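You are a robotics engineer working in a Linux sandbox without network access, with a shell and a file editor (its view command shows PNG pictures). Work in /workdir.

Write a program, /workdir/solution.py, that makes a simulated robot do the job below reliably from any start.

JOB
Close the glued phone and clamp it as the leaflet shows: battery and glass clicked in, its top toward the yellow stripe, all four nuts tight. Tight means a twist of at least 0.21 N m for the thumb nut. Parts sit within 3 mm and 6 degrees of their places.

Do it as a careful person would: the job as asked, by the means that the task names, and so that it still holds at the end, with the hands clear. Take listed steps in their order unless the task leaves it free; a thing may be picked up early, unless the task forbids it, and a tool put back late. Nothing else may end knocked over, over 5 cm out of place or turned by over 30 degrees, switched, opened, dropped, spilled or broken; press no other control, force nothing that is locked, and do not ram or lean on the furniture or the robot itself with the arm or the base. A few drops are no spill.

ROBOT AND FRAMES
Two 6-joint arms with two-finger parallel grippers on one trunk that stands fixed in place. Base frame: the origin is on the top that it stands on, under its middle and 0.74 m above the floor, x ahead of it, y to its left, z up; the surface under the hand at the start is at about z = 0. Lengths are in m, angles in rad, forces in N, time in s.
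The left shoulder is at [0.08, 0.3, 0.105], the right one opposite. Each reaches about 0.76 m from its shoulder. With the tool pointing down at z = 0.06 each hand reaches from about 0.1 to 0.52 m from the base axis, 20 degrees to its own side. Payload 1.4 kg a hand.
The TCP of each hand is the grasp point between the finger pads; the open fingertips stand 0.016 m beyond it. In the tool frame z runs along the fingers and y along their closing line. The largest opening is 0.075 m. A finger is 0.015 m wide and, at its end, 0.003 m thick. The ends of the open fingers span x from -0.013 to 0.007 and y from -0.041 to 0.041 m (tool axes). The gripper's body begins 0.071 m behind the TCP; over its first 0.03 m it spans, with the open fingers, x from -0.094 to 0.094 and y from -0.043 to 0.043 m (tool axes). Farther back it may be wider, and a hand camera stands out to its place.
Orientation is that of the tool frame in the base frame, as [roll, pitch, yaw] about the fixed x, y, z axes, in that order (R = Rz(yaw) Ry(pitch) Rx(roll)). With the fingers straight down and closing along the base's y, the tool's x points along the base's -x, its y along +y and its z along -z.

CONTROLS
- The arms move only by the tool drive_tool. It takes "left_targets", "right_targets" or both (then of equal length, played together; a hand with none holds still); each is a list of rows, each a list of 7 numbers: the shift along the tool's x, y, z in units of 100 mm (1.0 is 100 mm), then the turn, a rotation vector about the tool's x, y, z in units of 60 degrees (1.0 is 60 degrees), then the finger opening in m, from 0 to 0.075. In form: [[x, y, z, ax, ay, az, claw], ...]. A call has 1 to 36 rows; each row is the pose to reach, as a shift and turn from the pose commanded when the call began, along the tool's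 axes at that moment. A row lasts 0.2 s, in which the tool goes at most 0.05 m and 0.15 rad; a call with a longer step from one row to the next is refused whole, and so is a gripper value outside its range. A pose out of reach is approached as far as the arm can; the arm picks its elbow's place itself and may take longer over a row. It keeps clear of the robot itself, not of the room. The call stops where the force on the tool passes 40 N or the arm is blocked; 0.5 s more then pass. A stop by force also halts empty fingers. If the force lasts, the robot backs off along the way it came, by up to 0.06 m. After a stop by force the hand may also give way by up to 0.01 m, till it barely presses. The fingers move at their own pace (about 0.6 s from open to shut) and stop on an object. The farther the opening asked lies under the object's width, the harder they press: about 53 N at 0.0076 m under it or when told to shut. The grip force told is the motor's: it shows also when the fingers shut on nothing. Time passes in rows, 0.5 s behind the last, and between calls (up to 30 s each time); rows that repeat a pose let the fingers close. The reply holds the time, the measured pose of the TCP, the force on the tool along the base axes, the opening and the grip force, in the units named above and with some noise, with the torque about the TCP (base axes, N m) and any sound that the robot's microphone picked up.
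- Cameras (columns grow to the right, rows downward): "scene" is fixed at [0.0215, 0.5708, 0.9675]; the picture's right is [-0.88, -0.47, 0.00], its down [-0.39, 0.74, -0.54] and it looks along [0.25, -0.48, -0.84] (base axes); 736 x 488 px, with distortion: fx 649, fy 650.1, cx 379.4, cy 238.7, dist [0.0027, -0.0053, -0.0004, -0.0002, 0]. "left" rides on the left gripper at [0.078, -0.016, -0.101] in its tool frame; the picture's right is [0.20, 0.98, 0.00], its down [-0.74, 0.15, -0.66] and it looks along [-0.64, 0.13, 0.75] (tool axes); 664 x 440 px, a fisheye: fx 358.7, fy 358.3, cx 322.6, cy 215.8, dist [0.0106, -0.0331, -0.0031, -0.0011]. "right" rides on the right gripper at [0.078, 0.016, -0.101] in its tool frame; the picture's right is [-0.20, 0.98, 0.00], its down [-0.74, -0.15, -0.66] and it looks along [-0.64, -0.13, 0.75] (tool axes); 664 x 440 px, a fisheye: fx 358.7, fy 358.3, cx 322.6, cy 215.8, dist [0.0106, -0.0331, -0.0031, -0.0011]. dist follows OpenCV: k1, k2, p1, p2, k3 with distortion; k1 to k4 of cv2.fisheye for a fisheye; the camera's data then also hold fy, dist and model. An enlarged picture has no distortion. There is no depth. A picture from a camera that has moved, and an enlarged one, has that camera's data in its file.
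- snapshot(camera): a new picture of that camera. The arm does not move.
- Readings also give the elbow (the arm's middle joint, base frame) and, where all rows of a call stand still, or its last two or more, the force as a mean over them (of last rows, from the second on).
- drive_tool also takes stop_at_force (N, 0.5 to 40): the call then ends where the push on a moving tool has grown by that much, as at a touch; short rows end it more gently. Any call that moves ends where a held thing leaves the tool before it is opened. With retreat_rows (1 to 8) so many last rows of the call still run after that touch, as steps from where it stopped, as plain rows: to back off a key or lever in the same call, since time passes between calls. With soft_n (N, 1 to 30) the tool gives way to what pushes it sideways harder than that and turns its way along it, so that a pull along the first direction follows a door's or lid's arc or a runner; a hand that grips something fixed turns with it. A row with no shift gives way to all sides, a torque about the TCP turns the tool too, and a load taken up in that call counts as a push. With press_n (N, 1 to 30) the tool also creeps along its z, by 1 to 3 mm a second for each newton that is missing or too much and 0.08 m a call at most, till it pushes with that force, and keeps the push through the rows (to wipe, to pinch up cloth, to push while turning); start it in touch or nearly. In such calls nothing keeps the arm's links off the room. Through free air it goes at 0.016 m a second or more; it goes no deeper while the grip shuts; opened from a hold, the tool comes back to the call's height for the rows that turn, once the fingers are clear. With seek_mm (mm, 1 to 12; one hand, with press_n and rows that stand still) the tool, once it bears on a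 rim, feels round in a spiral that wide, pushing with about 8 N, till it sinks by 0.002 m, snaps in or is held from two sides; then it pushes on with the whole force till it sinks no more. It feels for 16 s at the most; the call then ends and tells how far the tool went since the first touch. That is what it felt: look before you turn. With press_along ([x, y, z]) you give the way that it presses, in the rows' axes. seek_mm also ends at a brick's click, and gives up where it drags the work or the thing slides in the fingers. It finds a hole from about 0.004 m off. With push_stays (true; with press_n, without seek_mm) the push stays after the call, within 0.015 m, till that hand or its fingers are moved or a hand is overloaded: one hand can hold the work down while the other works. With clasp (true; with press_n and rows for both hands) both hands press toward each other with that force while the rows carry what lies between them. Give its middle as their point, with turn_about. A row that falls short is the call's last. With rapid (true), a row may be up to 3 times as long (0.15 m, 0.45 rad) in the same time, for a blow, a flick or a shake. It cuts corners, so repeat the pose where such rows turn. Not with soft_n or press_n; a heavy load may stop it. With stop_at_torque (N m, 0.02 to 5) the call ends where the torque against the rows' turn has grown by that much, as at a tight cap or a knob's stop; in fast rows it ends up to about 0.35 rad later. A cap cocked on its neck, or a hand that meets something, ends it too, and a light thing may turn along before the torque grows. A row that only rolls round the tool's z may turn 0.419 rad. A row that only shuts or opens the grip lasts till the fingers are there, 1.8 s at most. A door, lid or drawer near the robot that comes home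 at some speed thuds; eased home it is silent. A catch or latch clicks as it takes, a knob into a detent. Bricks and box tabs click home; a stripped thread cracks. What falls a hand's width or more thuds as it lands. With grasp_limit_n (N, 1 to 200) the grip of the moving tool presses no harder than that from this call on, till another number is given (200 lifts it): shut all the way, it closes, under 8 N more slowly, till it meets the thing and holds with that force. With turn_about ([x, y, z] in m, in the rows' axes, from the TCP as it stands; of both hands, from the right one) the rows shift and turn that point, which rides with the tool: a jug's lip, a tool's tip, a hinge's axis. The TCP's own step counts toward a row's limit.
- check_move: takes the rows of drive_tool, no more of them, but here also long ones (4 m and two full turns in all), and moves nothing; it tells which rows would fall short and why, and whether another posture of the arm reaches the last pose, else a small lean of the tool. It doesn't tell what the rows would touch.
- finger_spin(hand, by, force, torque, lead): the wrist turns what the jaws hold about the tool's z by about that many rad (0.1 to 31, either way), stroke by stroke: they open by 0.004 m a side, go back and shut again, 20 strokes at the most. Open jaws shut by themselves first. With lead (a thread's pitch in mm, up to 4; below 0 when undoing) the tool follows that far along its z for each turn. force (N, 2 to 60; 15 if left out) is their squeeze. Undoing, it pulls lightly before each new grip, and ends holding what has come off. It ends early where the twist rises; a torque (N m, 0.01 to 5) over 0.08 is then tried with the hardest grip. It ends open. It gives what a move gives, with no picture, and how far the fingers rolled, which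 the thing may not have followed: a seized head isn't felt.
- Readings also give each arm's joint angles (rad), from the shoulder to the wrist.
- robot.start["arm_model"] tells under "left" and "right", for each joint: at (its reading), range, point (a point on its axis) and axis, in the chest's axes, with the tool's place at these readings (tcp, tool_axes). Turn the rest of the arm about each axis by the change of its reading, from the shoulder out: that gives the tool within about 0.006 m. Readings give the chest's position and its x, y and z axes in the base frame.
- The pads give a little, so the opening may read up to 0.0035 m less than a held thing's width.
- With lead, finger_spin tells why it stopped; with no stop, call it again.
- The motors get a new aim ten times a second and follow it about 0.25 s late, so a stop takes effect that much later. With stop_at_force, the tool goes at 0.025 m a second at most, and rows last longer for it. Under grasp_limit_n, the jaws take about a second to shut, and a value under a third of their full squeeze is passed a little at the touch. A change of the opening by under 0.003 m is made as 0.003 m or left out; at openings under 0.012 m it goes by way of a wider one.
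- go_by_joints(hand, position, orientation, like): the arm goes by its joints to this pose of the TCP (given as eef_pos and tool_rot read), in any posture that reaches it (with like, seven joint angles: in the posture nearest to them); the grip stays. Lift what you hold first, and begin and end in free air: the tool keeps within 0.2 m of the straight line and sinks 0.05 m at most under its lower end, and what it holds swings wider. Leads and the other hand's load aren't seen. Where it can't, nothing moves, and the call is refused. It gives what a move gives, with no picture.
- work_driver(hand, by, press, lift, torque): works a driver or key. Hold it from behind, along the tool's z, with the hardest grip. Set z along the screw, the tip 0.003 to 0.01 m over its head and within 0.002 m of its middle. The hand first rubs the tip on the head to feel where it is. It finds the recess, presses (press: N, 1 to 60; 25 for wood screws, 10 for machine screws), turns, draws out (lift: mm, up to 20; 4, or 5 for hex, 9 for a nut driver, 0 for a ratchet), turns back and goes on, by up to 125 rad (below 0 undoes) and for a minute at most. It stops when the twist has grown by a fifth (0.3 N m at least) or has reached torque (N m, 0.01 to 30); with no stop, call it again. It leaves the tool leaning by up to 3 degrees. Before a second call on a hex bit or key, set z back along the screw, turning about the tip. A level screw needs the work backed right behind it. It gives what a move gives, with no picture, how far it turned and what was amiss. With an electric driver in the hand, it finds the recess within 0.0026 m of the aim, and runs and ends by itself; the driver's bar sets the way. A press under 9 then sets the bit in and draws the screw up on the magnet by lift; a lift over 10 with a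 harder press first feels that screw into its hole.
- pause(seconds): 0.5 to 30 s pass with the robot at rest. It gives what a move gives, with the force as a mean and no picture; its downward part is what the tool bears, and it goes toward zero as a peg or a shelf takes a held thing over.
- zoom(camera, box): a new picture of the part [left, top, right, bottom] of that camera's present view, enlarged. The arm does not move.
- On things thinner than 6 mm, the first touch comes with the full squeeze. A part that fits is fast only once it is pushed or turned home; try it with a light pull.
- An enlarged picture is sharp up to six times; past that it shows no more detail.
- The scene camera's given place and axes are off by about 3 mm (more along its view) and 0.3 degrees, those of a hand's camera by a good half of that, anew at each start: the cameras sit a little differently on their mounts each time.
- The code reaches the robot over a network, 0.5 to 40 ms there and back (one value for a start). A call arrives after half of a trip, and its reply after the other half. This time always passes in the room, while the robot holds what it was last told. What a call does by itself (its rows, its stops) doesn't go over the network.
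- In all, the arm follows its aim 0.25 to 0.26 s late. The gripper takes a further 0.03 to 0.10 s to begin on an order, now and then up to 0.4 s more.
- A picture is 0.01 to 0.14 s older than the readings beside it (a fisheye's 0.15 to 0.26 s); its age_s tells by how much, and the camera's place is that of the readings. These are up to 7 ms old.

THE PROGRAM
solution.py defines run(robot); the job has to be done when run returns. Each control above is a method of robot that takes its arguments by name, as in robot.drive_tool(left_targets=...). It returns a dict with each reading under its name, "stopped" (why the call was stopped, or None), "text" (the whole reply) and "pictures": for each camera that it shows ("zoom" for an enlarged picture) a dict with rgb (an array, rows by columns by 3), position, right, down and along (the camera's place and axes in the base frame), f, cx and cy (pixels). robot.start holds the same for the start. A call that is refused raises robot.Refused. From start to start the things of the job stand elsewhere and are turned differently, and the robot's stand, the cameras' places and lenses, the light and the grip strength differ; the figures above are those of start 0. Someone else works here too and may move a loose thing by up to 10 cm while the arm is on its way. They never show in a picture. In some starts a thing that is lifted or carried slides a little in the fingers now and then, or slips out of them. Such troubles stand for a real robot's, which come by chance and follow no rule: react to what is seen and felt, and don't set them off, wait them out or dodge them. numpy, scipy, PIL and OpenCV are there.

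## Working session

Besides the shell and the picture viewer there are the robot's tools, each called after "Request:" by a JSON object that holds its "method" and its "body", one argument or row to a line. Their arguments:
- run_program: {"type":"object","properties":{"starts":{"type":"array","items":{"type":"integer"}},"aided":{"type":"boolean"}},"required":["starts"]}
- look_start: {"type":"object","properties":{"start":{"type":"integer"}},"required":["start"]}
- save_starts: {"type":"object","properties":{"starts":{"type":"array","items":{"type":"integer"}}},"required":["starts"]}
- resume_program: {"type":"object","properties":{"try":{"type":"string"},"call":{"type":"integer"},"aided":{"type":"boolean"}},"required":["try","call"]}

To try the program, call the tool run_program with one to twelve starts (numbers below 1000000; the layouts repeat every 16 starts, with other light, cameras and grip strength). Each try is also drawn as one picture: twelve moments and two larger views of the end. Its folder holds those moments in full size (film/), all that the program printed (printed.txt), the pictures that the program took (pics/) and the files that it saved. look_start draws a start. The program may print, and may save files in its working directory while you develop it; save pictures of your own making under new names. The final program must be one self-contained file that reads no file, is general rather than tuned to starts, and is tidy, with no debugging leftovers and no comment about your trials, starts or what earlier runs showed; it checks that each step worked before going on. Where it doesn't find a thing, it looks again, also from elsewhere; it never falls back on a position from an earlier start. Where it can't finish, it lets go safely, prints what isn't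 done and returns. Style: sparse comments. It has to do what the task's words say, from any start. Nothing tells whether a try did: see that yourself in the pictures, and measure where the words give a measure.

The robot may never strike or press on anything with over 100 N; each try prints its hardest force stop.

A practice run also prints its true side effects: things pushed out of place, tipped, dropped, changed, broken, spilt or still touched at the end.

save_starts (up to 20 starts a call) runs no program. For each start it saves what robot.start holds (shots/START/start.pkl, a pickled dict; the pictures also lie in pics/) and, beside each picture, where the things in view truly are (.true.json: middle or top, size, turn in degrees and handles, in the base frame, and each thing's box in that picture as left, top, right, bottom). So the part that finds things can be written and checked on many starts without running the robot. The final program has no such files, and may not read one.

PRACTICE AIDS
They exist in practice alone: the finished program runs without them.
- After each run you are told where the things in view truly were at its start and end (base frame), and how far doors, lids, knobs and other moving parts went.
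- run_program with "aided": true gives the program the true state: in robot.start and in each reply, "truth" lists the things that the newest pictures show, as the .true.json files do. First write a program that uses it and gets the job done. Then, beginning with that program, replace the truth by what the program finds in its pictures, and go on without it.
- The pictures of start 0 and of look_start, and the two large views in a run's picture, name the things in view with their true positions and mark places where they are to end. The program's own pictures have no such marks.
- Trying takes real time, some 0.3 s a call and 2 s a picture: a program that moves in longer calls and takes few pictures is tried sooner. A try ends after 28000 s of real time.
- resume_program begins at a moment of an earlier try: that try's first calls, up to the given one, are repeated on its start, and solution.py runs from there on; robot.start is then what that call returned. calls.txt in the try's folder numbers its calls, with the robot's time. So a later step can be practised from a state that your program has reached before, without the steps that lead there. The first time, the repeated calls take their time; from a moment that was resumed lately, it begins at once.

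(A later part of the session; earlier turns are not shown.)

```bash
cd /workdir; ls runs | tail -15; wc -l src/*.py; ls runs/029_start200 | head -30; ls runs/029_start200/film
```

```text
027_start121
028_start121
029_start200
029_start201
029_start202
029_start203
029_start204
029_start205
029_start206
029_start207
029_start208
029_start209
029_start210
029_start211
tmp
   162 src/a_geom.py
   329 src/b_vision.py
   227 src/c_parts.py
   321 src/d_arm.py
   176 src/e_plan.py
    58 src/f_find.py
   181 src/g_bench.py
   251 src/gg_survey.py
   299 src/h_job.py
   264 src/i_fasten.py
  2268 total
calls.txt
dbg
film
film.png
log.txt
obs.pkl
pics
printed.txt
solution.py
state_1012.pkl
state_1041.pkl
state_1068.pkl
state_1095.pkl
state_1128.pkl
state_1162.pkl
state_119.pkl
state_1200.pkl
state_168.pkl
state_170.pkl
state_214.pkl
state_216.pkl
state_241.pkl
state_279.pkl
state_281.pkl
state_305.pkl
state_359.pkl
state_377.pkl
state_398.pkl
state_442.pkl
state_461.pkl
00_0s.png
01_42s.png
02_81s.png
03_136s.png
04_196s.png
05_307s.png
06_426s.png
07_615s.png
08_721s.png
09_890s.png
10_1042s.png
11_1252s.png
```

View /workdir/runs/029_start200/film.png

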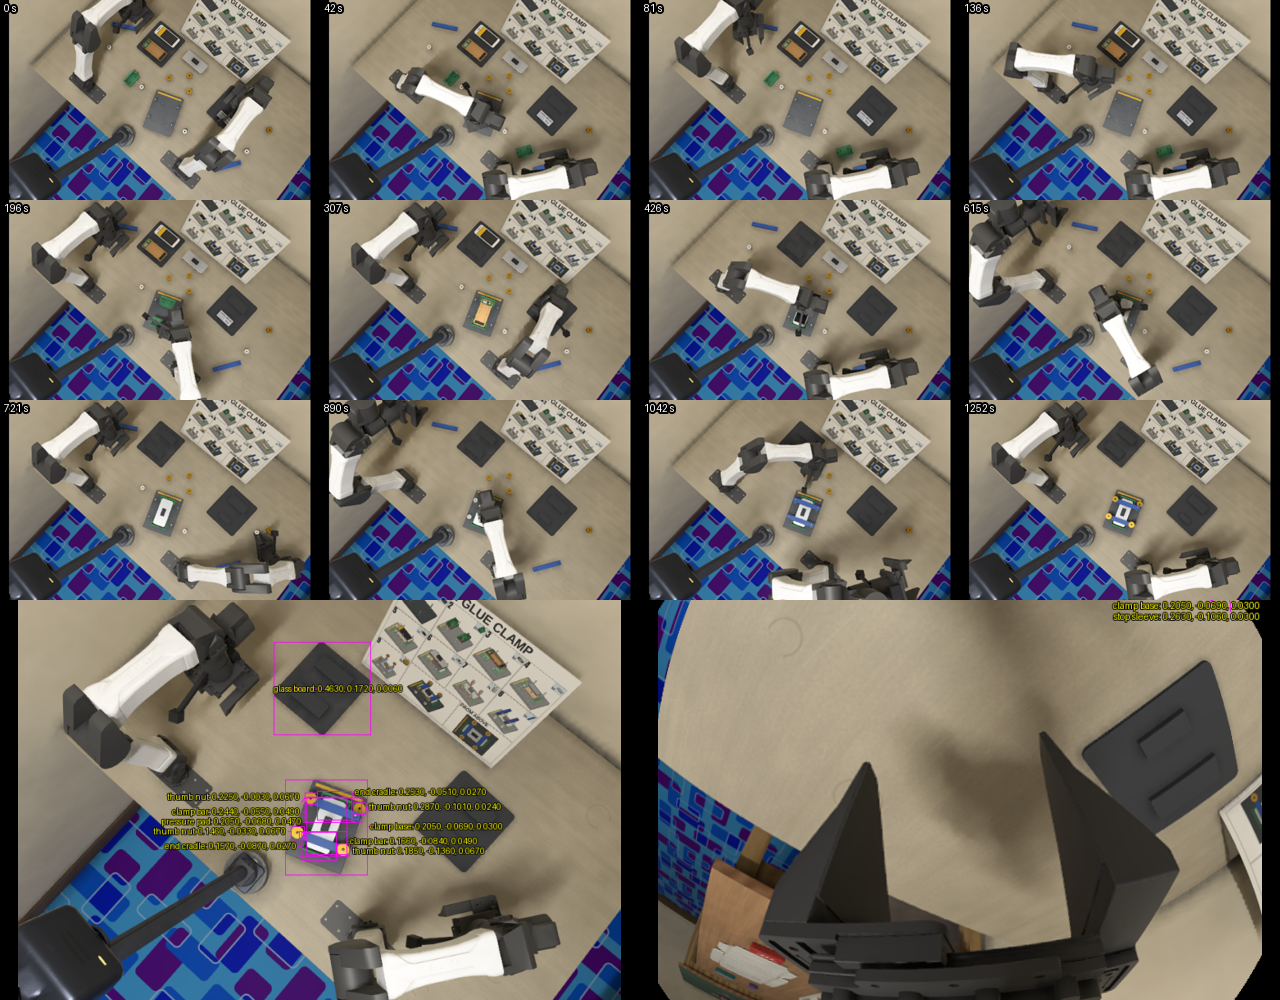

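```bash
cd /workdir; cat src/h_job.py
```

```text
# ---------------------------------------------------------------- choosing what to move, and how

LOOSE_ROOM = 5 * MM

# A part is taken as turned by way_in; it goes to a slot as turned by way_out or, with no slot, to that pose on the table.
Move = namedtuple("Move", "cost part arm grip way_in slot way_out")


def cheapest(moves):
    return min(filter(None, moves), key=lambda move: move.cost, default=None)


class Planner(Survey):
    def __init__(self, robot):
        super().__init__(robot)
        self.slots = [Slot(CRADLE, -50.7, 0, 15.4, 180, 22.5, 15, 0.7), Slot(CRADLE, 50.7, 0, 15.4, 0, 22.5, 15, 0.7),
                      Slot(PHONE, 0, 0, 23, 0, 38, 23, 0.9), Slot(BATTERY, 2, 0, 26.3, 0, 26.3, 27.2, 0.55),
                      Slot(GLASS, 0, 0, 30, 0, 36.5, 31, 0.7), Slot(PAD, 0, 0, 32.6, 0, 38, 32.6, 0.8)]
        self.slots += [Slot(SLEEVE, x, y, 15.4, 0, STUD_TOP, 21, 0.6) for x, y in STUDS]
        self.slots += [Slot(BAR, x, 0, 43.5, 0, STUD_TOP, 44.5, 0.6) for x in (-42, 42)]
        self.slots += [Slot(NUT, x, y, 53.6, 0, STUD_TOP, 58, 0.45) for x, y in STUDS]
        self.phone, self.failed = self.slots[2], Counter()

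    def above(self, slot, lift):
        """The pose of a part lifted from its place; battery and glass go by the phone."""
        T = slot.pose
        if slot.kind in (BATTERY, GLASS):
            T = flat(*self.phone.seat[:2, 3], 0, yaw_of(self.phone.seat)) @ T
        return self.base.pose @ raised(T, lift)

    def options(self, target, T, grips, lift, terrain, room=None, onward=0):
        """For each arm and grip: the lowest strain at a part or slot over its like turns, and that turn.

        The hand must be able to go on clockwise by onward such turns, and had better manage one more."""
        kind, found = target.kind, {}
        for arm in self.arms:
            for grip in grips if norm((T[:3, 3] - ROOT[arm.name])[:2]) < 0.7 else ():
                cost = strain(arm, T @ kind.alike @ grip.pose, lift, grip.width + (room or grip.room), terrain)
                if onward:
                    cost = np.max([np.roll(cost, k) for k in range(onward + 1)], 0) + np.isinf(np.roll(cost, onward + 1))
                if np.isfinite(cost.min()):
                    extra = grip.cost / 2 + DETOUR * self.failed[target, arm, grip]
                    found[arm, grip] = (cost.min() + extra, kind.alike[cost.argmin()])
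        return found

    def takes(self, part, without=(), cramped=False):
        """A cramped grip may let a fingertip touch down."""
        terrain = self.terrain(without=[part, *without])
        T = raised(terrain.resting(part), cramped * MM)
        return self.options(part, T, kind_grips(part.kind, True) if cramped else kind_grips(part.kind), 20 * MM, terrain)

    def gives(self, slot, terrain):
        T, lift = self.above(slot, slot.drop), slot.entry + 6 * MM - slot.drop
        return self.options(slot, T, kind_grips(slot.kind), lift, terrain, LOOSE_ROOM, 2 * (slot.kind is NUT))

    def put_down(self, part, takes, gives=None, avoid=None, tipped=np.eye(4)):
        """The easiest move to a free pose on the table from which one of the grips in gives can take the part on."""
        def costs(options, room, terrain):
            keys = [k for arm in self.arms for k in sorted((k for k in options if k[0] is arm), key=lambda k: options[k][0])[:6]]
            return keys, np.array([options[arm, grip][0] + strain(arm, poses @ grip.pose, 20 * MM, grip.width + room, terrain)
                                   for arm, grip in keys])

        if not takes or gives == {}:
            return None
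        terrain, size = self.terrain(without=[part], mats=self.mats), part.kind.size
        outline = np.array([(x, y, 0) for x in np.linspace(-size[0], size[0], int(size[0] / 0.009) + 2)
                            for y in np.linspace(-size[1], size[1], int(size[1] / 0.009) + 2)])
        spots = self.spots[self.on_table(self.spots, part.kind.radius + 0.03)]
        if avoid is not None:
            spots = spots[np.linalg.norm(spots - avoid.pose[:3, 3], axis=1) > avoid.kind.radius + part.kind.radius + 0.07]
        poses = (np.array([shift(*p) for p in spots])[:, None] @ NUT.alike).reshape(-1, 4, 4)
        poses = np.concatenate([some[terrain.clearance(some, outline, 12) > -MM] for some in np.array_split(poses, 20)])
        if not len(poses):
            return None
        extra = np.linalg.norm(poses[:, :3, 3] - part.pose[:3, 3], axis=1) * 2
        extra += np.concatenate([terrain.clearance(some, outline, 28) < -MM for some in np.array_split(poses, 20)])
        poses = poses @ tipped
        for ground in (None, terrain):
            keys, there = costs(takes, LOOSE_ROOM, ground)
            total = extra + there.min(0) + costs(gives or takes, part.kind.room, ground)[1].min(0)
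            order = np.argsort(total)[:300]
            poses, extra, best = poses[order], extra[order], keys[there[:, order[0]].argmin()]
        return Move(total.min() + DETOUR, part, *best, takes[best][1], None, poses[0]) if np.isfinite(total.min()) else None

    def stand_up(self, part, without):
        """A toppled part is taken with the hand leaning one way, and set down nearly upright with it leaning the other."""
        tipped = turn("y", -(75 if part.kind.turns > 2 else 70) * DEG)
        tipped = raised(tipped, -apply(tipped, part.kind.shape.points)[:, 2].min())
        steep = {(arm, grip): (0.0, None) for arm in self.arms for grip in kind_grips(part.kind)
                 if tilt_of(tipped @ grip.pose) > 139 * DEG}
        takes = self.takes(part, without)
        move = self.put_down(part, {key: takes[key] for key in takes if key in steep}, tipped=tipped)
        return move or (self.put_down(part, takes, steep) if part.moves < 3 else None)

    def plan(self, parts, slots, without=()):
        """The easiest move toward one of the slots: straight there, or first to a handier pose on the table."""
        if parts[0].kind in TOPPLED:
            return self.stand_up(parts[0], without)
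        terrain = self.terrain(without=[*without, *(p for p in parts if p.pose[2, 3] > STAND + 2 * MM)])
        gives = {slot: self.gives(slot, terrain) for slot in slots}
        takes = {part: self.takes(part, without) for part in parts}
        best = cheapest(Move(takes[part][key][0] + cost, part, *key, takes[part][key][1], slot, way)
                        for part in parts for slot in slots for key, (cost, way) in gives[slot].items() if key in takes[part])
        if best and (best.cost < DETOUR or best.part.moves):
            return best
        anywhere = dict(sorted((item for slot in slots for item in gives[slot].items()), key=lambda item: -item[1][0]))
        return cheapest([best] + [self.put_down(part, takes[part], anywhere) for part in parts if part.moves < 3])

    def make_way(self, parts, slots):
        """The move of a neighbour that is in the way, or else of a part out of its cramped place."""
        pairs = [(part, other) for part in parts for other in self.lying() if other not in (part, self.base)]
        for part, other in sorted(pairs, key=lambda p: norm((p[0].pose - p[1].pose)[:2, 3]) - p[1].kind.radius)[:5]:
            if other.moves < 3 and self.plan([part], slots, [other]):
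                move = self.put_down(other, self.takes(other), avoid=part)
                if move:
                    return move
        return cheapest(self.put_down(part, self.takes(part, cramped=True)) for part in parts if part.moves < 3)

    def choose(self, kind):
        """The next move for this kind; a part that has toppled or fallen onto the clamp comes first."""
        slots = [s for s in self.slots if s.kind is kind and not s.part]
        parts = [p for p in self.lying() if p.kind.upright is kind]
        groups = [[p] for p in parts if p.kind is not kind or p.pose[2, 3] > STAND + 2 * MM and len(parts) > 1]
        for group in filter(None, groups + [[p for p in parts if [p] not in groups]]):
            move = self.plan(group, slots) or self.make_way(group, slots)
            if move:
                return move
        return None


# ---------------------------------------------------------------- taking and placing

class Handling(Planner):
    def take(self, move):
        part, arm, grip = move.part, move.arm, move.grip

        def goal(lift=0.0):
            return raised(part.pose @ move.way_in @ grip.pose, lift)

        def sight(**options):
            if part not in self.parts or not self.look(arm, part, **options):
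                self.forget(part)
                raise Trouble(f"the {part.kind.name} isn't where it was")

        above = part.kind.height - apply(grip.pose, [0, 0, TIP])[2] + 8 * MM
        self.travel(arm, goal(above + 14 * MM), WIDE_OPEN, goal())
        known = set(self.parts)
        self.spot(arm, [k for k in KINDS if any(s.kind is k and not s.part for s in self.slots)])
        sight(tries=10)
        if set(self.parts) - known:
            raise Trouble("there is a new part nearby")
        arm.glide(goal(above), jaws=min(grip.width + grip.room, WIDE_OPEN))
        sight()
        arm.settle(goal(above), [1.5, 1.5, 3, 1.5, 1.5, 1.5])
        arm.glide(goal(1.5 * MM), 6 * MM)
        sight()
        arm.settle(goal(), [1.2, 1.2, part.kind.give, 0.9, 0.9, 1.2])
        held = inv(arm.pose) @ part.pose @ move.way_in
        if norm(arm.miss(goal(), (0, 0, TIP))[:3]) < 4 * MM:
            arm.set_jaws(0.0, rest=3)
        if abs(arm.opening - grip.width + 1.5 * MM) > 3.5 * MM:
            self.failed[part, arm, grip] += 1
            raise Trouble("missed the grip")
        arm.held, arm.grip = part, shift(0, -apply(held @ grip.pose, [0, 0, TIP])[1], 0) @ held
        arm.glide(raised(arm.pose, 18 * MM), 5 * MM)

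    def let_go(self, arm):
        arm.held = None
        arm.set_jaws(min(arm.opening + 1.5 * MM + LOOSE_ROOM, WIDE_OPEN))
        self.withdraw(arm)

    def withdraw(self, arm):
        arm.glide(raised(arm.pose, 16 * MM), 4 * MM, rest=0)
        arm.glide(raised(arm.pose, 20 * MM), 8 * MM, WIDE_OPEN)

    def set_down(self, arm, T):
        """Lowers the held part till the table stops it."""
        part = arm.held
        self.travel(arm, raised(T, 30 * MM) @ inv(arm.grip), then=raised(T, -8 * MM) @ inv(arm.grip))
        self.review(arm, self.wire.picture(arm.name))
        for lift in (8, 2, -1, -4, -7, -10, -14):
            goal = raised(T, lift * MM) @ inv(arm.grip)
            arm.glide(goal, 4 * MM)
            if lift < 0 and arm.miss(goal, arm.grip[:3, 3])[2] < -3 * MM:
                break
        here = arm.pose @ arm.grip
        part.put(flat(*here[:2, 3], 0, yaw_of(here)), ON_TABLE)
        part.moves += 1
        self.let_go(arm)
        if not self.look(arm, part, tries=10):
            self.forget(part)

    def see_base(self, arm, focus=None, **options):
        seen = self.look(arm, self.base, focus, **options)
        if not seen:
            self.forget(self.base)
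            raise Trouble("the base isn't where it was")
        return seen

    def sight_load(self, arm, slot, slip):
        """Sees the held part and the clamp in one view."""
        extra = {self.phone.part: 2 * AS_SEEN} if slot.kind is BATTERY else {}
        for slip, tries in ((slip, 8 if slip > 1 else 3), (5, 24)):
            here = arm.pose @ arm.grip
            focus = np.vstack([apply(raised(here, z), slot.kind.shape.points) for z in (0, -12 * MM)])
            seen = self.see_base(arm, focus, slip=slip, extra=extra, tries=tries)
            if seen[arm.held].support > 0.5:
                for part in extra:
                    part.slot.seat = seen[part].local
                return
        raise Trouble("can't see the part in the hand")

    def offset(self, arm, slot, way):
        """How the held part lies to its place, in mm and degrees."""
        return unstep(inv(self.above(slot, 0) @ way) @ arm.pose @ arm.grip) / UNITS

    def line_up(self, arm, slot, way, lift, height=1.5):
        yaw = 30 if slot.kind in (SLEEVE, NUT) else slot.tolerance / slot.kind.radius * MM / DEG
        for attempt in range(5):
            self.sight_load(arm, slot, 0.7)
            tolerance = np.array([slot.tolerance, slot.tolerance, height, 1.2, 1.2, yaw]) * (1 + 0.1 * attempt)
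            if arm.settle(self.above(slot, lift) @ way @ inv(arm.grip), tolerance, arm.grip[:3, 3], tries=5) == 0:
                break

    def insert(self, arm, slot, way):
        def go(lift, pace):
            goal = self.above(slot, lift) @ way @ inv(arm.grip)
            arm.glide(goal, pace)
            return -arm.miss(goal, arm.grip[:3, 3])[2]

        clear = max(slot.entry + 14 * MM, STUD_TOP * MM + 6 * MM - slot.pose[2, 3])
        self.travel(arm, self.above(slot, clear) @ way @ inv(arm.grip))
        self.sight_load(arm, slot, 2.0)
        for _ in range(5):
            go(slot.entry + 3 * MM, 6 * MM)
            self.line_up(arm, slot, way, slot.entry + 3 * MM)
            if slot.entry - slot.drop < 10 * MM or go(slot.entry - 6 * MM, 3 * MM) < 3.5 * MM:
                go(slot.drop, 4 * MM)
                if slot.kind is BATTERY:
                    self.line_up(arm, slot, way, slot.drop + 0.3 * MM, 0.8)
                self.sight_load(arm, slot, 1.0)
                off = self.offset(arm, slot, way)
                if off[2] < slot.drop / MM + 2.5 and norm(off[:2]) < 2.5:
                    return
        raise Trouble("the part won't go in")

    def assign(self, part, slot, way, lift=0.0):
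        slot.part, part.slot, slot.seat = part, slot, inv(self.base.pose) @ self.above(slot, lift) @ way
        slot.tries = 0

    def overlook(self, slot, fresh):
        """An arm whose camera has the slot in view: the one that is there, or the easiest to bring."""
        T = self.base.pose @ slot.seat
        for arm in self.arms:
            if arm.busy and not fresh and norm((arm.pose - T)[:2, 3]) < 0.04:
                return arm
        terrain, choices = self.terrain(), []
        for arm in self.arms:
            for tilt in TILTS:
                poses = np.array([tool_down([*T[:2, 3], 0.1], a, tilt) for a in np.arange(0, 360, 30) * DEG])
                costs = strain(arm, poses, 0, WIDE_OPEN, terrain) + (tilt / (18 * DEG)) ** 2
                costs += 3 * np.array([norm(rotvec(inv(arm.pose) @ P)) < 0.7 for P in poses]) * arm.busy
                choices.append((costs.min(), arm, poses[costs.argmin()]))
        _, arm, goal = min(choices, key=lambda c: c[0])
        self.travel(arm, goal, WIDE_OPEN)
        return arm

    def see_seat(self, arm, slot, spread, tries=8):
        """How the slot's part lies to its place (mm, degrees), or None if it isn't seen."""
        focus = apply(self.base.pose @ slot.seat, slot.kind.shape.points)
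        seen = self.see_base(arm, focus, extra={slot.part: spread}, tries=tries)
        if seen[slot.part].support < 0.6:
            return None
        slot.seat = seen[slot.part].local
        offs = [unstep(inv(self.above(slot, 0) @ way) @ self.base.pose @ slot.seat) / UNITS for way in slot.kind.alike]
        return min(offs, key=lambda off: abs(off[5]))

    def inspect(self, slot):
        """Makes sure that a part sits in its place and returns how; otherwise the part counts as loose again."""
        highest = {BATTERY: 2.0, PAD: 2.5, BAR: 2.5, NUT: 7.0}.get(slot.kind, 1.3)
        for fresh in (False, True):
            arm = self.overlook(slot, fresh)
            for spread, tries in ((SEATED, 8), (ASKEW, 24)):
                off = self.see_seat(arm, slot, np.r_[spread[:5], 8] if slot.kind is NUT else spread, tries)
                if off is not None and norm(off[:2]) < 2.2 and off[2] < highest and norm(off[3:5]) < 3:
                    if abs(off[5]) < 4 or slot.kind.turns > 2:
                        return off
        part = self.vacate(slot)
        if off is None:
            self.forget(part)
        raise Trouble(f"the {slot.kind.name} doesn't sit right")

    def vacate(self, slot):
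        part = slot.part
        part.put(self.base.pose @ slot.seat, SEATED * 2)
        slot.part = part.slot = None
        return part
```

```bash
cd /workdir; cat src/i_fasten.py; cat dev/build.py
```

```text
# ---------------------------------------------------------------- clicking in and screwing down

CLICK = 1.5 * MM
PITCH = 1 * MM
NUT_RESTS, NUT_RUNS = 5.7 * MM, 0.15 * MM
NUT_ROOM = 11 * MM
TIGHT = 0.35
NOTCH = 5 * DEG


class Fastening(Handling):
    def __init__(self, robot):
        super().__init__(robot)
        self.drag = {arm: [0.05] for arm in self.arms}

    def press(self, slot, x):
        """Pushes on the part with the fingertips, harder and harder till it snaps."""
        def goal(lift):
            return self.base.pose @ slot.seat @ shift(x, 0, slot.kind.height + lift) @ grip.pose

        terrain, choices = self.terrain(without=[slot.part]), []
        for arm in self.arms:
            for grip in (Grip((0, 0, 0, yaw, 13, 0), tilt) for yaw in range(0, 360, 30) for tilt in TILTS):
                cost = strain(arm, goal(0)[None], 20 * MM, grip.width, terrain)[0] + 2 * grip.cost + 0.3 * (not arm.busy)
                if np.isfinite(cost) and leeway(arm.loaded(arm.joints(goal(0)), -36 * UP)) > 0:
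                    choices.append((cost, arm, grip))
        if not choices:
            raise Trouble("out of reach")
        _, arm, grip = min(choices, key=lambda c: c[0])
        self.travel(arm, goal(30 * MM), grip.width)
        self.see_base(arm)
        arm.glide(goal(4 * MM), 6 * MM)
        self.see_base(arm)
        arm.settle(goal(4 * MM), [1.5, 1.5, 2, 2, 2, 4])
        arm.glide(goal(-2 * MM), 2 * MM)
        touch, push = inverse(arm.name, arm.reading), 0.0
        for level in (8, 12, 16, 20, 23, 26, 29, 32, 34):
            start, push = push, push + np.clip(level - arm.force[2], 1, 9)
            if arm.send([arm.loaded(touch, -f * UP) for f in (*np.linspace(start, push, 3), push, push)]):
                push = 0.0
            if not push or "snap" in self.wire.sounds:
                break
        arm.send([arm.loaded(touch, -f * UP) for f in np.linspace(push, -2, 6)])
        self.withdraw(arm)

    def click_in(self, slot):
        """Presses till the part is heard to snap and seen to have sunk; a part that won't is placed anew."""
        while True:
            off = self.inspect(slot)
            if off[2] < (-0.3 if "snap" in self.wire.sounds else -1.1):
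                break
            if slot.tries == 3 or slot.kind is BATTERY and np.abs(off[:2]).max() > 1.3:
                self.vacate(slot)
                raise Trouble(f"the {slot.kind.name} won't click in")
            self.wire.sounds, slot.tries = "", slot.tries + 1
            self.press(slot, (0, 18 * MM, -18 * MM)[slot.tries - 1])
            slot.seat = raised(slot.seat, -CLICK * (1 if "snap" in self.wire.sounds else 0.3))
        self.wire.sounds = ""

    def spans(self, arm, grip, slot, terrain):
        """For each like turn of the nut, how far the hand can turn on clockwise from there."""
        yaws = yaw_of(slot.seat) + np.arange(0, 2 * np.pi - NOTCH / 2, NOTCH)
        poses = self.above(slot, 0) @ np.array([turn("z", yaw) for yaw in yaws]) @ grip.pose
        able = np.isfinite(strain(arm, poses, 20 * MM, grip.width + NUT_ROOM, terrain))
        spans = np.cumprod([np.roll(able, k) for k in range(len(yaws))], 0)[1:].sum(0) * NOTCH
        return yaws[::6], spans[::6]

    def twist(self, arm, grip, slot, start, end, **options):
        """Turns the hand about a stud from one (yaw, lift) to another."""
        start, end = np.array(start), np.array(end)
        pace = 0.33 if abs(grip.tilt) < 6 * DEG else 0.2
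        steps = (start + s * (end - start) for s in easing(abs(end - start)[0] / pace))
        way = [arm.joints(self.above(slot, lift) @ turn("z", yaw) @ grip.pose) for yaw, lift in steps]
        return arm.attempt(way, rapid=True, **options)

    def engage(self, move):
        """Starts the thread with the nut still in the grip that brought it."""
        arm, slot = move.arm, move.slot
        self.assign(arm.held, slot, move.way_out, NUT_RESTS)
        arm.held = None
        yaws, spans = self.spans(arm, move.grip, slot, self.terrain(without=[slot.part]))
        span = np.clip(spans[0], 60 * DEG, 150 * DEG)
        sunk = span / (2 * np.pi) * PITCH
        self.twist(arm, move.grip, slot, (yaws[0], slot.drop), (yaws[0] - span, slot.drop - sunk), stop_at_torque=0.3)
        slot.seat = raised(slot.seat, -sunk) @ turn("z", -span)
        arm.set_jaws(move.grip.width + NUT_ROOM, rest=1)
        self.withdraw(arm)

    def stroke(self, arm, grip, slot, first, last, lift):
        """Turns the gripped nut fast while it is far from the bar, then by steps; returns the yaw reached and the twist."""
        def at(yaw):
            return yaw, lift - (first - yaw) / (2 * np.pi) * PITCH - (1 * MM if lift > NUT_RESTS - 0.6 * MM else 0)

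        yaw, twist = max(last, first - max(lift - NUT_RUNS, 0) / PITCH * 2 * np.pi), 0.0
        if yaw < first and self.twist(arm, grip, slot, at(first), at(yaw), stop_at_torque=0.3):
            now = yaw_of(inv(self.base.pose) @ arm.pose @ inv(grip.pose))
            return first - np.clip(wrap(first - now - 2) + 2, 0, first - last), twist
        if yaw == last and lift > 1.5 * MM:
            self.drag[arm].append(arm.torque[2])
        while yaw > last and twist < TIGHT:
            yaw, before = max(last, yaw - np.clip((TIGHT + 0.05 - twist) / 0.02, 3, 15) * DEG), yaw
            if self.twist(arm, grip, slot, at(before), at(yaw)):
                break
            twist = arm.torque[2] - np.median(self.drag[arm])
        return yaw, twist

    def tighten(self, slot):
        lift, terrain, choices = self.inspect(slot)[2] * MM, self.terrain(without=[slot.part]), []
        for arm in self.arms:
            for grip in kind_grips(NUT):
                yaws, spans = self.spans(arm, grip, slot, terrain)
                span = (spans.max() / DEG + 1) // 30 * 30
                worth = span - 90 * (span < 60) - 25 * grip.cost - 3 * abs(grip.tilt) / DEG + 20 * arm.busy
                choices += [(worth, arm, grip, yaws[spans.argmax()], span * DEG)] if span else []
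        if not choices:
            raise Trouble("out of reach")
        _, arm, grip, first, span = max(choices, key=lambda c: c[0])
        last = first - span

        def ready(height):
            return self.above(slot, lift + height) @ turn("z", first) @ grip.pose

        self.travel(arm, ready(24 * MM), grip.width + NUT_ROOM)
        self.see_base(arm)
        arm.settle(ready(20 * MM), [1.5, 1.5, 5, 2, 2, 3])
        arm.glide(ready(0), 5 * MM)
        idle, lowest, seen = 0.0, lift, np.inf
        while idle < 800 * DEG:
            if lift < max(seen - 0.9 * MM, 1.2 * MM) or idle > 400 * DEG:
                off = self.see_seat(arm, slot, np.array([0.4, 0.4, 0.7, 0.3, 0.3, 8]), 6)
                if off is None:
                    raise Trouble("can't see the nut")
                lift = seen = off[2] * MM
                if lift < lowest - 0.3 * MM:
                    idle, lowest = 0.0, lift
            arm.settle(ready(0.8 * MM), [1.4, 1.4, 2.4, 1.5, 1.5, 3], tries=4)
            arm.set_jaws(0.0, rest=1)
            if abs(arm.opening - grip.width + 1 * MM) > 3.5 * MM:
                raise Trouble("missed the grip")
            yaw, twist = self.stroke(arm, grip, slot, first, last, lift)
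            lift -= (first - yaw) / (2 * np.pi) * PITCH
            slot.seat = raised(slot.pose, lift) @ turn("z", yaw)
            arm.set_jaws(grip.width + NUT_ROOM, rest=1)
            if twist >= TIGHT:
                self.withdraw(arm)
                if self.inspect(slot)[2] > 0.8:
                    raise Trouble("the nut jams above the bar")
                return
            idle += max(first - yaw, 60 * DEG)
            if self.twist(arm, grip, slot, (yaw, lift), (first, lift)):
                raise Trouble("the hand is blocked")
        raise Trouble("the nut doesn't go down")


# ---------------------------------------------------------------- the job

class Job(Fastening):
    def __init__(self, robot):
        super().__init__(robot)
        self.move = None

    def advance(self, kind):
        """One step toward having all parts of this kind in place."""
        self.seek(BASE)
        if self.move and self.move.arm.held:
            self.unload()
        slot = next((s for s in self.slots if s.kind is kind and s.part and not s.done), None)
        if slot:
            {BATTERY: self.click_in, GLASS: self.click_in, NUT: self.tighten}.get(kind, self.inspect)(slot)
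            slot.done = True
            return
        self.seek(kind)
        move = self.move = self.choose(kind)
        if not move:
            for part in [p for p in self.lying() if p.kind.upright is kind]:
                self.forget(part)
            raise Trouble(f"can't get at the {kind.name}")
        self.take(move)
        if not move.slot:
            return self.set_down(move.arm, move.way_out)
        self.failed[move.slot, move.arm, move.grip] += 1
        self.insert(move.arm, move.slot, move.way_out)
        if kind is NUT:
            return self.engage(move)
        self.assign(move.part, move.slot, move.way_out)
        self.wire.sounds = ""
        self.let_go(move.arm)

    def unload(self):
        """Puts what is in the hand on the table."""
        move = self.move
        move.part.pose = move.arm.pose @ move.arm.grip
        aside = self.put_down(move.part, {(move.arm, move.grip): (0.0, None)})
        if not aside:
            raise Stuck(f"no room to put the {move.part.kind.name} down")
        self.set_down(move.arm, aside.way_out)

    def recover(self):
        """Gets the hands free after a step went wrong, and notes a part that has slipped out."""
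        self.wire.pause()
        move = self.move
        if move and move.arm.held and move.arm.opening < move.grip.width - 5 * MM:
            move.part.pose, move.arm.held = move.arm.pose @ move.arm.grip, None
            self.dropped.add(move.part.kind.upright)
            if move.slot and norm((move.part.pose - self.above(move.slot, 0))[:2, 3]) < 8 * MM:
                self.assign(move.part, move.slot, move.way_out, NUT_RESTS * (move.slot.kind is NUT))
            else:
                self.forget(move.part)
        for arm in self.arms:
            if arm.held:
                arm.glide(raised(arm.pose, max(0.09 - arm.pose[2, 3], 0)), 5 * MM)
            elif arm.busy and arm.pose[2, 3] < 0.1:
                self.let_go(arm)

    def persist(self, action, done):
        reason = "no headway"
        for _ in range(14):
            try:
                for _ in range(12):
                    if done():
                        return
                    action()
            except Stuck:
                raise
            except Trouble as trouble:
                reason = trouble
                try:
                    self.recover()
                except Trouble:
                    continue
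        raise Stuck(reason)

    def complete(self):
        for k, slot in enumerate(self.slots):
            self.persist(lambda: self.advance(slot.kind), lambda: sum(s.done for s in self.slots) > k)

    def assemble(self):
        self.persist(self.survey, lambda: self.surveyed)
        self.complete()
        # A nut may have slackened as the other end of its bar was drawn down.
        for slot in self.slots[-4:]:
            slot.done = False
        self.complete()

    def retire(self):
        """Leaves the hands empty and clear of the work."""
        try:
            self.persist(self.unload, lambda: not any(arm.held for arm in self.arms))
            self.persist(self.park_both, lambda: not any(arm.busy for arm in self.arms))
        except Stuck as trouble:
            print(f"The hands aren't clear: {trouble}.")


def run(robot):
    job = Job(robot)
    try:
        job.assemble()
    except Trouble as trouble:
        print(f"Stopped: {trouble}. Not done:", ", ".join(s.kind.name for s in job.slots if not s.done))
    else:
        print("The phone is closed and clamped.")
    job.retire()
import glob,sys
s=''.join(open(f).read() for f in sorted(glob.glob('/workdir/src/*.py')))
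mode=sys.argv[1]
if mode in('log','drop'):
    s+='\n\n'+open('/workdir/dev/hooks.py').read()+'\n_run=run\ndef run(robot):\n    globals()["run"]=_run; '+('inject(robot); ' if mode=='drop' else '')+'devrun(robot)\n'
open('/workdir/solution.py','w').write(s)
```

```bash
cd /workdir; cat dev/hooks.py; tail -40 runs/029_start200/log.txt | cut -c1-220
```

```text
import pickle,time,os,sys,traceback
np.set_printoptions(precision=2,suppress=True,linewidth=200)
NAMES={'clamp base':BASE,'end cradle':CRADLE,'glued phone':PHONE,'front glass':GLASS,'slim battery pack':BATTERY,'pressure pad':PAD,'clamp bar':BAR,'stop sleeve':SLEEVE,'thumb nut':NUT}
def truepose(t): return flat(*t['centre'][:2],t['foot_top_z'][0],(t['yaw']+15*(t['name']=='thumb nut'))*DEG)
def draw(pic,bodies,k=1,crop=False):
    e=Edges(pic,bodies); im=cv2.resize(pic.rgb,None,fx=k,fy=k,interpolation=cv2.INTER_CUBIC)
    if len(e.X)==0: return im
    o,s=e.search(3*e.pixel); hit=((abs(o)<1.32*e.pixel)&(s>0.15)).any(1)
    for (u,v),h in zip(e.uv,hit): cv2.circle(im,(int(((u+.5)*k-.5)*16),int(((v+.5)*k-.5)*16)),14,(0,255,255) if h else (255,0,0),-1,cv2.LINE_AA,4)
    if crop:
        lo=np.maximum(e.uv.min(0)-15,0)*k; hi=(e.uv.max(0)+15)*k; im=im[int(lo[1]):int(hi[1]),int(lo[0]):int(hi[0])]
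    return im
def tile(ims,name,cols=3,w=600,h=450):
    out=np.zeros((h*((len(ims)+cols-1)//cols),w*cols,3),'u1')
    for i,m in enumerate(ims):
        k=min(w/m.shape[1],h/m.shape[0]); m=cv2.resize(m,(int(m.shape[1]*k),int(m.shape[0]*k)),interpolation=cv2.INTER_AREA if k<1 else cv2.INTER_CUBIC)
        out[i//cols*h:i//cols*h+m.shape[0],i%cols*w:i%cols*w+m.shape[1]]=m
    cv2.imwrite(name,out[...,::-1])
class DEV: calls=0; truth=[]; lastfit=None; t0=time.time(); log=None; keys=set(); job=None; save=True
def log(*a):
    if DEV.log is None: DEV.log=open('log.txt','w',buffering=1)
    DEV.log.write(f'[{DEV.calls}] '+' '.join(str(x) for x in a)+'\n')
def install():
    global fit,print
    print=log
    _call=Wire.call
    def call(self,control,**k):
        DEV.calls+=1; r=_call(self,control,**k)
        if r.get('truth'): DEV.truth=r['truth']
        new=[x for x in r if x not in DEV.keys and 'times;' not in x and x!='taken' and 'allow a turn' not in x]
        if DEV.keys and new: log('NEWKEYS',{x:r[x] for x in new if x not in('pictures','truth')})
        DEV.keys|=set(r)
        if r.get('stopped'): log('STOP',r['stopped'])
        for line in r['text'].splitlines():
            if 'times;' not in line and not line.startswith(('stops so far','t:','force','mean','left_','right_','chest','taken','left joints','right joints','every row')): log('TEXT',line)
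        return r
    Wire.call=call
    _fit=fit
    def fit(pictures,bodies,reach):
        _fit(pictures,bodies,reach); DEV.lastfit=bodies; DEV.nfit=getattr(DEV,'nfit',0)+1
    _match=Bench.match
    def match(self,eye,pictures,part,**k):
        t=time.process_time(); n0=getattr(DEV,'nfit',0); r,gain=_match(self,eye,pictures,part,**k); B=list(r.values()); m=r[part]; held=eye.held
        log(' obs',sys._getframe(1).f_code.co_name,eye.name,part.kind.name,'OK' if m.support>.6 else 'FAIL',f'sup {m.support:.2f} sh {m.shown:.2f} n {m.matched:.0f} z {norm(m.z):.1f}',np.round(m.delta/UNITS,1),
            *([f'held {r[held].support:.2f}',np.round(r['grip'].delta/UNITS,1)] if held else []),*[f'x {r[p].support:.2f}' for p in k.get('extra') or ()],f'fits {DEV.nfit-n0} {time.process_time()-t:.1f}s')
        os.makedirs('dbg',exist_ok=True); ims=[draw(p,B) for p in pictures]; H=max(i.shape[0] for i in ims)
        if sys._getframe(1).f_code.co_name!='attempt' or m.support>.5: cv2.imwrite(f'dbg/{DEV.calls:04d}_{part.kind.name}.jpg',np.hstack([np.pad(i,((0,H-i.shape[0]),(0,0),(0,0))) for i in ims])[...,::-1],[1,85])
        with open('obs.pkl','ab') as f: pickle.dump(dict(call=DEV.calls,eye=eye.name,kind=part.kind.name,id=int(part.index[0]),link=getattr(eye,'link',None),q=inverse(eye.name,eye.reading) if eye.name!='scene' else None,mount=eye.mount,T=m.pose,cov=m.spread@m.cov@m.spread.T,sup=m.support,part=part.pose,held=held and held.kind.name,
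            bodies=[(k2 if isinstance(k2,str) else k2.kind.name,b.pose,b.seen,b.support) for k2,b in r.items()],npics=len(pictures),truth=tr(part.kind)),f)
        return r,gain
    Bench.match=match
    _settle=Arm.settle
    def settle(self,goal,tolerance,point=(0,0,TIP),**k):
        a=self.miss(goal,point)/UNITS; r=_settle(self,goal,tolerance,point,**k); log(' settle',r,np.round(a,1),'->',np.round(self.miss(goal,point)/UNITS,1)); return r
    Arm.settle=settle
    def short(a):
        if isinstance(a,Move): return f'<{a.part.kind.name} {a.arm.name} tilt {a.grip.tilt/DEG:.0f} w {a.grip.width*1000:.0f} cost {a.cost:.1f} at {(a.part.pose[:3,3]*1000).round()} -> '+(f'slot {DEV.job.slots.index(a.slot)}>' if a.slot else f'table {(a.way_out[:2,3]*1000).round()}>')
        if isinstance(a,Slot): return f'slot{DEV.job.slots.index(a)}:{a.kind.name}'
        if isinstance(a,Part): return f'{a.kind.name}@{(a.pose[:3,3]*1000).round()}/{yaw_of(a.pose)/DEG:.0f}/{tilt_of(a.pose)/DEG:.0f}'
        if isinstance(a,Grip): return f'tilt{a.tilt/DEG:.0f}'
        if hasattr(a,'name'): return a.name
        if isinstance(a,Picture): return ''
        if isinstance(a,np.ndarray): return str((a[:3,3]*1000).round()) if a.shape==(4,4) else str(a.round(2)) if a.size<8 else '..'
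        if isinstance(a,(list,tuple)): return ','.join(map(short,a)) if len(a)<4 else '..'
        if isinstance(a,float): return f'{a:.4g}'
        return '' if callable(a) else str(a)[:40]
    def wrapm(c,n,pre=True,post=False):
        f=getattr(c,n)
        def g(self,*a,**k):
            if pre: log(n.upper(),*map(short,a))
            r=f(self,*a,**k)
            if post and (r is not None or post==2): log(' =',n,short(r),*([] if pre else ['|',*map(short,a[:3])]))
            return r
        setattr(c,n,g)
    for n in 'take set_down insert click_in press engage tighten unload recover retire forget calibrate vacate'.split(): wrapm(Job,n)
    for n in 'confirm offset find_fingers stroke'.split(): wrapm(Job,n,False,True)
    wrapm(Job,'see_seat',False,2); wrapm(Job,'travel')
    _init=Trouble.__init__
    def tinit(self,*a): _init(self,*a); log('TROUBLE',type(self).__name__,*a,'in',sys._getframe(1).f_code.co_name,sys._getframe(2).f_code.co_name)
    Trouble.__init__=tinit
    _send=Arm.send
    def send(self,*a,**k):
        r=_send(self,*a,**k); f=[sys._getframe(i).f_code.co_name for i in range(1,5)]
        if f[0]=='press' or 'twist' in f: log('  push' if f[0]=='press' else '  twist',self.force.round(1),self.torque.round(2),f'open {self.opening*1000:.1f} j6 {self.link[5]/DEG:.0f} z {self.pose[2,3]*1000:.1f}',self.wire.sounds)
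        return r
    Arm.send=send
    _adv=Job.advance
    def advance(self,kind):
        if DEV.save: save_state(self,kind.name)
        _adv(self,kind)
    Job.advance=advance
    _jinit=Job.__init__
    def jinit(self,robot): DEV.job=self; _jinit(self,robot)
    Job.__init__=jinit
def devrun(robot,resume=None):
    install()
    try:
        if resume:
            job=DEV.job=load_state(robot,*resume); real=Job; globals()['Job']=lambda r: (globals().__setitem__('Job',real),job)[1]
        run(robot)
    except Exception:
        log('CRASH',traceback.format_exc()); raise
    finally:
        log('END t',DEV.job.wire.readings['t'],'real',round(time.time()-DEV.t0),'cpu',round(time.process_time()))
def tr(name):
    return [(t['centre'],t['yaw'],t['tilt'],t['foot_top_z']) for t in DEV.truth if NAMES.get(t['name']) is name]
class _P(pickle.Pickler):
    def persistent_id(self,o):
        if isinstance(o,type) and globals().get(o.__name__) is o: return o.__name__
        if isinstance(o,Kind): return f'@top {TOPPLED.index(o)}' if o in TOPPLED else o.name.upper()
        if o is DEV.robot: return '@robot'
        if isinstance(o,Grip):
            for k in KINDS[1:]:
                if o in kind_grips(k): return f'@grip {k.name.upper()} {kind_grips(k).index(o)}'
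    def reducer_override(self,o):
        if isinstance(o,Move): return Move,tuple(o)
        if isinstance(o,Counter): return Counter,(),None,None,iter(o.items())
        if not isinstance(o,type) and globals().get(type(o).__name__) is type(o):
            d=dict(o.__dict__)
            if 'blurs' in d: d['blurs']={}; d['rgb']=None
            return object.__new__,(type(o),),d
        return NotImplemented
class _U(pickle.Unpickler):
    def persistent_load(self,n):
        if n.startswith('@top'): return TOPPLED[int(n.split()[1])]
        if n.startswith('@grip'): return kind_grips(globals()[n.split()[1]])[int(n.split()[2])]
        return DEV.robot if n=='@robot' else globals()[n]
def _new(c): return object.__new__(c)
def save_state(job,tag=''):
    DEV.robot=job.wire.robot; r=job.wire.readings
    job.wire.readings={k:v for k,v in r.items() if k not in('pictures','truth')}
    with open(f'state_{DEV.calls}.pkl','wb') as f: _P(f).dump(job)
    job.wire.readings=r; log('STATE',tag)
def load_state(robot,run,call):
    DEV.robot=robot; DEV.calls=call
    job=_U(open(f'/workdir/runs/{run}/state_{call}.pkl','rb')).load()
    job.__dict__.setdefault('dropped',set(job.lost))
    if 't' in robot.start: job.wire.readings=robot.start
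    return job
def loadpic(f):
    import json
    d=json.load(open(f+'.json')); d['rgb']=cv2.imread(f+'.png')[...,::-1].copy(); return Picture(d)
def multifit(p,shape,T,spread,n=30):
    rng=np.random.default_rng(0); best=None
    for k in range(n):
        b=Body(shape,inv(p.pose)@T,spread=spread); b.z=rng.normal(size=len(b.z))
        fit([p],[b],(16,8,4,2,1.2))
        if best is None or b.matched>best.matched: best=b
    return best
def ortho(p,T,z,x0,x1,y0,y1,k=10,grid=True):
    xs=np.arange(x0,x1,1/k)+.5/k; ys=np.arange(y1,y0,-1/k)-.5/k; X,Y=np.meshgrid(xs,ys)
    uv=p.project(apply(T,np.stack([X,Y,np.full_like(X,z)],-1)*MM)).astype('f4')
    im=cv2.remap(p.rgb,uv,None,cv2.INTER_CUBIC)
    if grid:
        for x in range(int(np.ceil(x0)),int(x1)):
            u=int((x-x0)*k); cv2.line(im,(u,0),(u,12 if x%5==0 else 5),(255,255,0))
            if x%5==0: cv2.putText(im,str(x),(u-8,24),0,.35,(255,255,0))
        for y in range(int(np.ceil(y0)),int(y1)):
            v=int((y1-y)*k); cv2.line(im,(0,v),(12 if y%5==0 else 5,v),(255,255,0))
            if y%5==0: cv2.putText(im,str(y),(14,v+4),0,.35,(255,255,0))
    return im

def inject(robot,chance=0.55,tighten=False):
    rng=np.random.default_rng(int(robot.start['pictures']['scene']['rgb'].sum())%100000); DEV.fuse=None; DEV.dropped=Counter()
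    _take=Job.take
    def take(self,move):
        DEV.fuse=int(rng.integers(3,17)) if rng.random()<(0.7 if move.part.kind in (SLEEVE,NUT,GLASS,BATTERY,BAR) else 0.3) and DEV.dropped[move.part.kind]<sum(s.kind is move.part.kind.upright for s in self.slots) else None
        _take(self,move)
    Job.take=take
    _order=Arm.order
    def order(self,control,rows,**k):
        if control=='drive_tool' and self.held and DEV.fuse is not None:
            if DEV.fuse<len(rows):
                n=DEV.fuse; DEV.fuse=None; DEV.dropped[self.held.kind]+=1
                rows=[(q,w if i<n-1 else min(self.opening+0.006,0.075)) for i,(q,w) in enumerate(rows[:n+2])]
                _order(self,control,rows); self.command=forward(self.name,rows[-1][0])
                _order(self,control,[(rows[-1][0],0)]*3); r=self.wire.readings
                r=self.wire.call("go_by_joints", hand=self.name, position=r[self.name + "_eef_pos"],orientation=r[self.name + "_tool_rot"], like=r[self.name + "_joint angles"])
                log('DROP',self.held.kind.name,((self.model(rows[min(n,len(rows)-1)][0],self.x)@self.grip)[:3,3]*1000).round())
                return dict(r,stopped='injected drop')
            DEV.fuse-=len(rows)
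        return _order(self,control,rows,**k)
    Arm.order=order
    if not tighten: Job.tighten=lambda self,slot: None
    def complete(self):
        for k,slot in enumerate(self.slots):
            try: self.persist(lambda: self.advance(slot.kind), lambda: sum(s.done for s in self.slots) > k)
            except Stuck:
                log('GIVEUP',slot.kind.name)
                if slot.kind in (CRADLE,PHONE,NUT): raise
                for s in self.slots:
                    if s.kind is slot.kind: s.done=True
    Job.complete=complete
[1158]  = offset [ 0.12 -0.16  5.57  0.21  0.2  -0.64] | right slot13:nut [0. 0. 0.]
[1158] ENGAGE <nut right tilt -5 w 27 cost 0.1 at [435. -34.  -0.] -> slot 13>
[1159]   twist [ 2.3 -0.3  2.8] [-0.07  0.03  0.  ] open 25.1 j6 112 z 79.4 
[1162] STATE nut
[1162] TIGHTEN slot13:nut
[1162] STATE nut
[1162] TAKE <nut right tilt -5 w 27 cost 0.2 at [ 492. -490.   -1.] -> slot 14>
[1162] TRAVEL right [ 491. -491.   52.] 0.075 [ 491. -491.   19.]
[1166]  obs review right nut OK sup 1.00 sh 0.86 n 110 z 0.8 [-0.   0.6 -1.1  0.1  0.1 -0.1] fits 1 0.0s
[1167]  obs look right nut OK sup 0.98 sh 0.88 n 116 z 1.4 [-0.  -0.3  0.6 -0.1  0.  -0.1] fits 1 0.0s
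[1169]  obs look right nut OK sup 0.96 sh 0.84 n 104 z 1.3 [ 0.5  0.7 -0.   0.   0.   0.1] fits 1 0.0s
[1169]  settle 0 [0.4 0.6 1.2 0.1 0.1 0.1] -> [0.4 0.6 1.2 0.1 0.1 0.1]
[1171]  obs look right nut OK sup 0.96 sh 0.84 n 102 z 1.7 [-1.1 -0.1  0.4  0.   0.  -0. ] fits 1 0.0s
[1175]  settle 4 [-1.4 -0.3 -1.6  0.1  0.1 -0. ] -> [-0.2 -0.4  0.4 -0.3  0.3 -0.1]
[1177] INSERT right slot14:nut [0. 0. 0.]
[1177] TRAVEL right [152. -28.  95.]
[1182]  obs look right base OK sup 0.92 sh 0.12 n 60 z 1.4 [ 0.9  1.3 -0.1  0.1 -0.2 -0.2] held 0.90 [-1.   0.1 -1.4 -0.2 -0.6  2.1] fits 2 0.3s
[1185]  obs look right base OK sup 0.97 sh 0.11 n 60 z 1.8 [-0.   0.5  0.5  0.1  0.   0.1] held 0.95 [ 0.1  0.   0.  -0.   0.   0.3] fits 1 0.1s
[1187]  settle 2 [ 0.9 -0.8  1.  -0.1 -0.1  0.3] -> [ 0.4 -0.3  1.2 -0.2 -0.2 -1.4]
[1189]  obs look right base OK sup 0.94 sh 0.10 n 54 z 2.9 [-0.2 -0.   1.  -0.1  0.1 -0.1] held 0.95 [-0.   0.   0.  -0.  -0.   0.3] fits 1 0.1s
[1191]  settle 2 [ 0.4 -0.2  2.  -0.1 -0.3 -1.2] -> [-0.2 -0.4  1.2 -0.7 -0.4 -2.6]
[1193]  obs look right base OK sup 1.00 sh 0.10 n 57 z 0.7 [-0.1 -0.2  0.2 -0.   0.1  0. ] held 0.95 [ 0.   0.  -0.  -0.   0.1  0.3] fits 1 0.1s
[1193]  settle 0 [-0.2 -0.2  1.4 -0.5 -0.5 -2.3] -> [-0.2 -0.2  1.4 -0.5 -0.5 -2.3]
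[1196]  obs look right base OK sup 0.96 sh 0.10 n 57 z 2.4 [ 0.4  0.2 -1.1  0.1 -0.1 -0.1] held 0.93 [-0.   0.   0.1 -0.2  0.3  0.5] fits 1 0.1s
[1196]  = offset [ 0.26  0.13  5.51  0.16  0.09 -0.43] | right slot14:nut [0. 0. 0.]
[1196] ENGAGE <nut right tilt -5 w 27 cost 0.2 at [ 492. -490.   -1.] -> slot 14>
[1197]   twist [2.2 2.  2. ] [-0.05  0.13  0.02] open 25.3 j6 110 z 78.7 
[1200] STATE nut
[1200] TIGHTEN slot14:nut
[1200] STATE nut
[1200] TIGHTEN slot12:nut
[1200] STATE nut
[1200] TIGHTEN slot13:nut
[1200] STATE nut
[1200] TIGHTEN slot14:nut
[1200] STATE nut
[1200] TIGHTEN slot15:nut
[1200] The phone is closed and clamped.
[1200] RETIRE
[1204] END t 1251.8 real 2744 cpu 145
```

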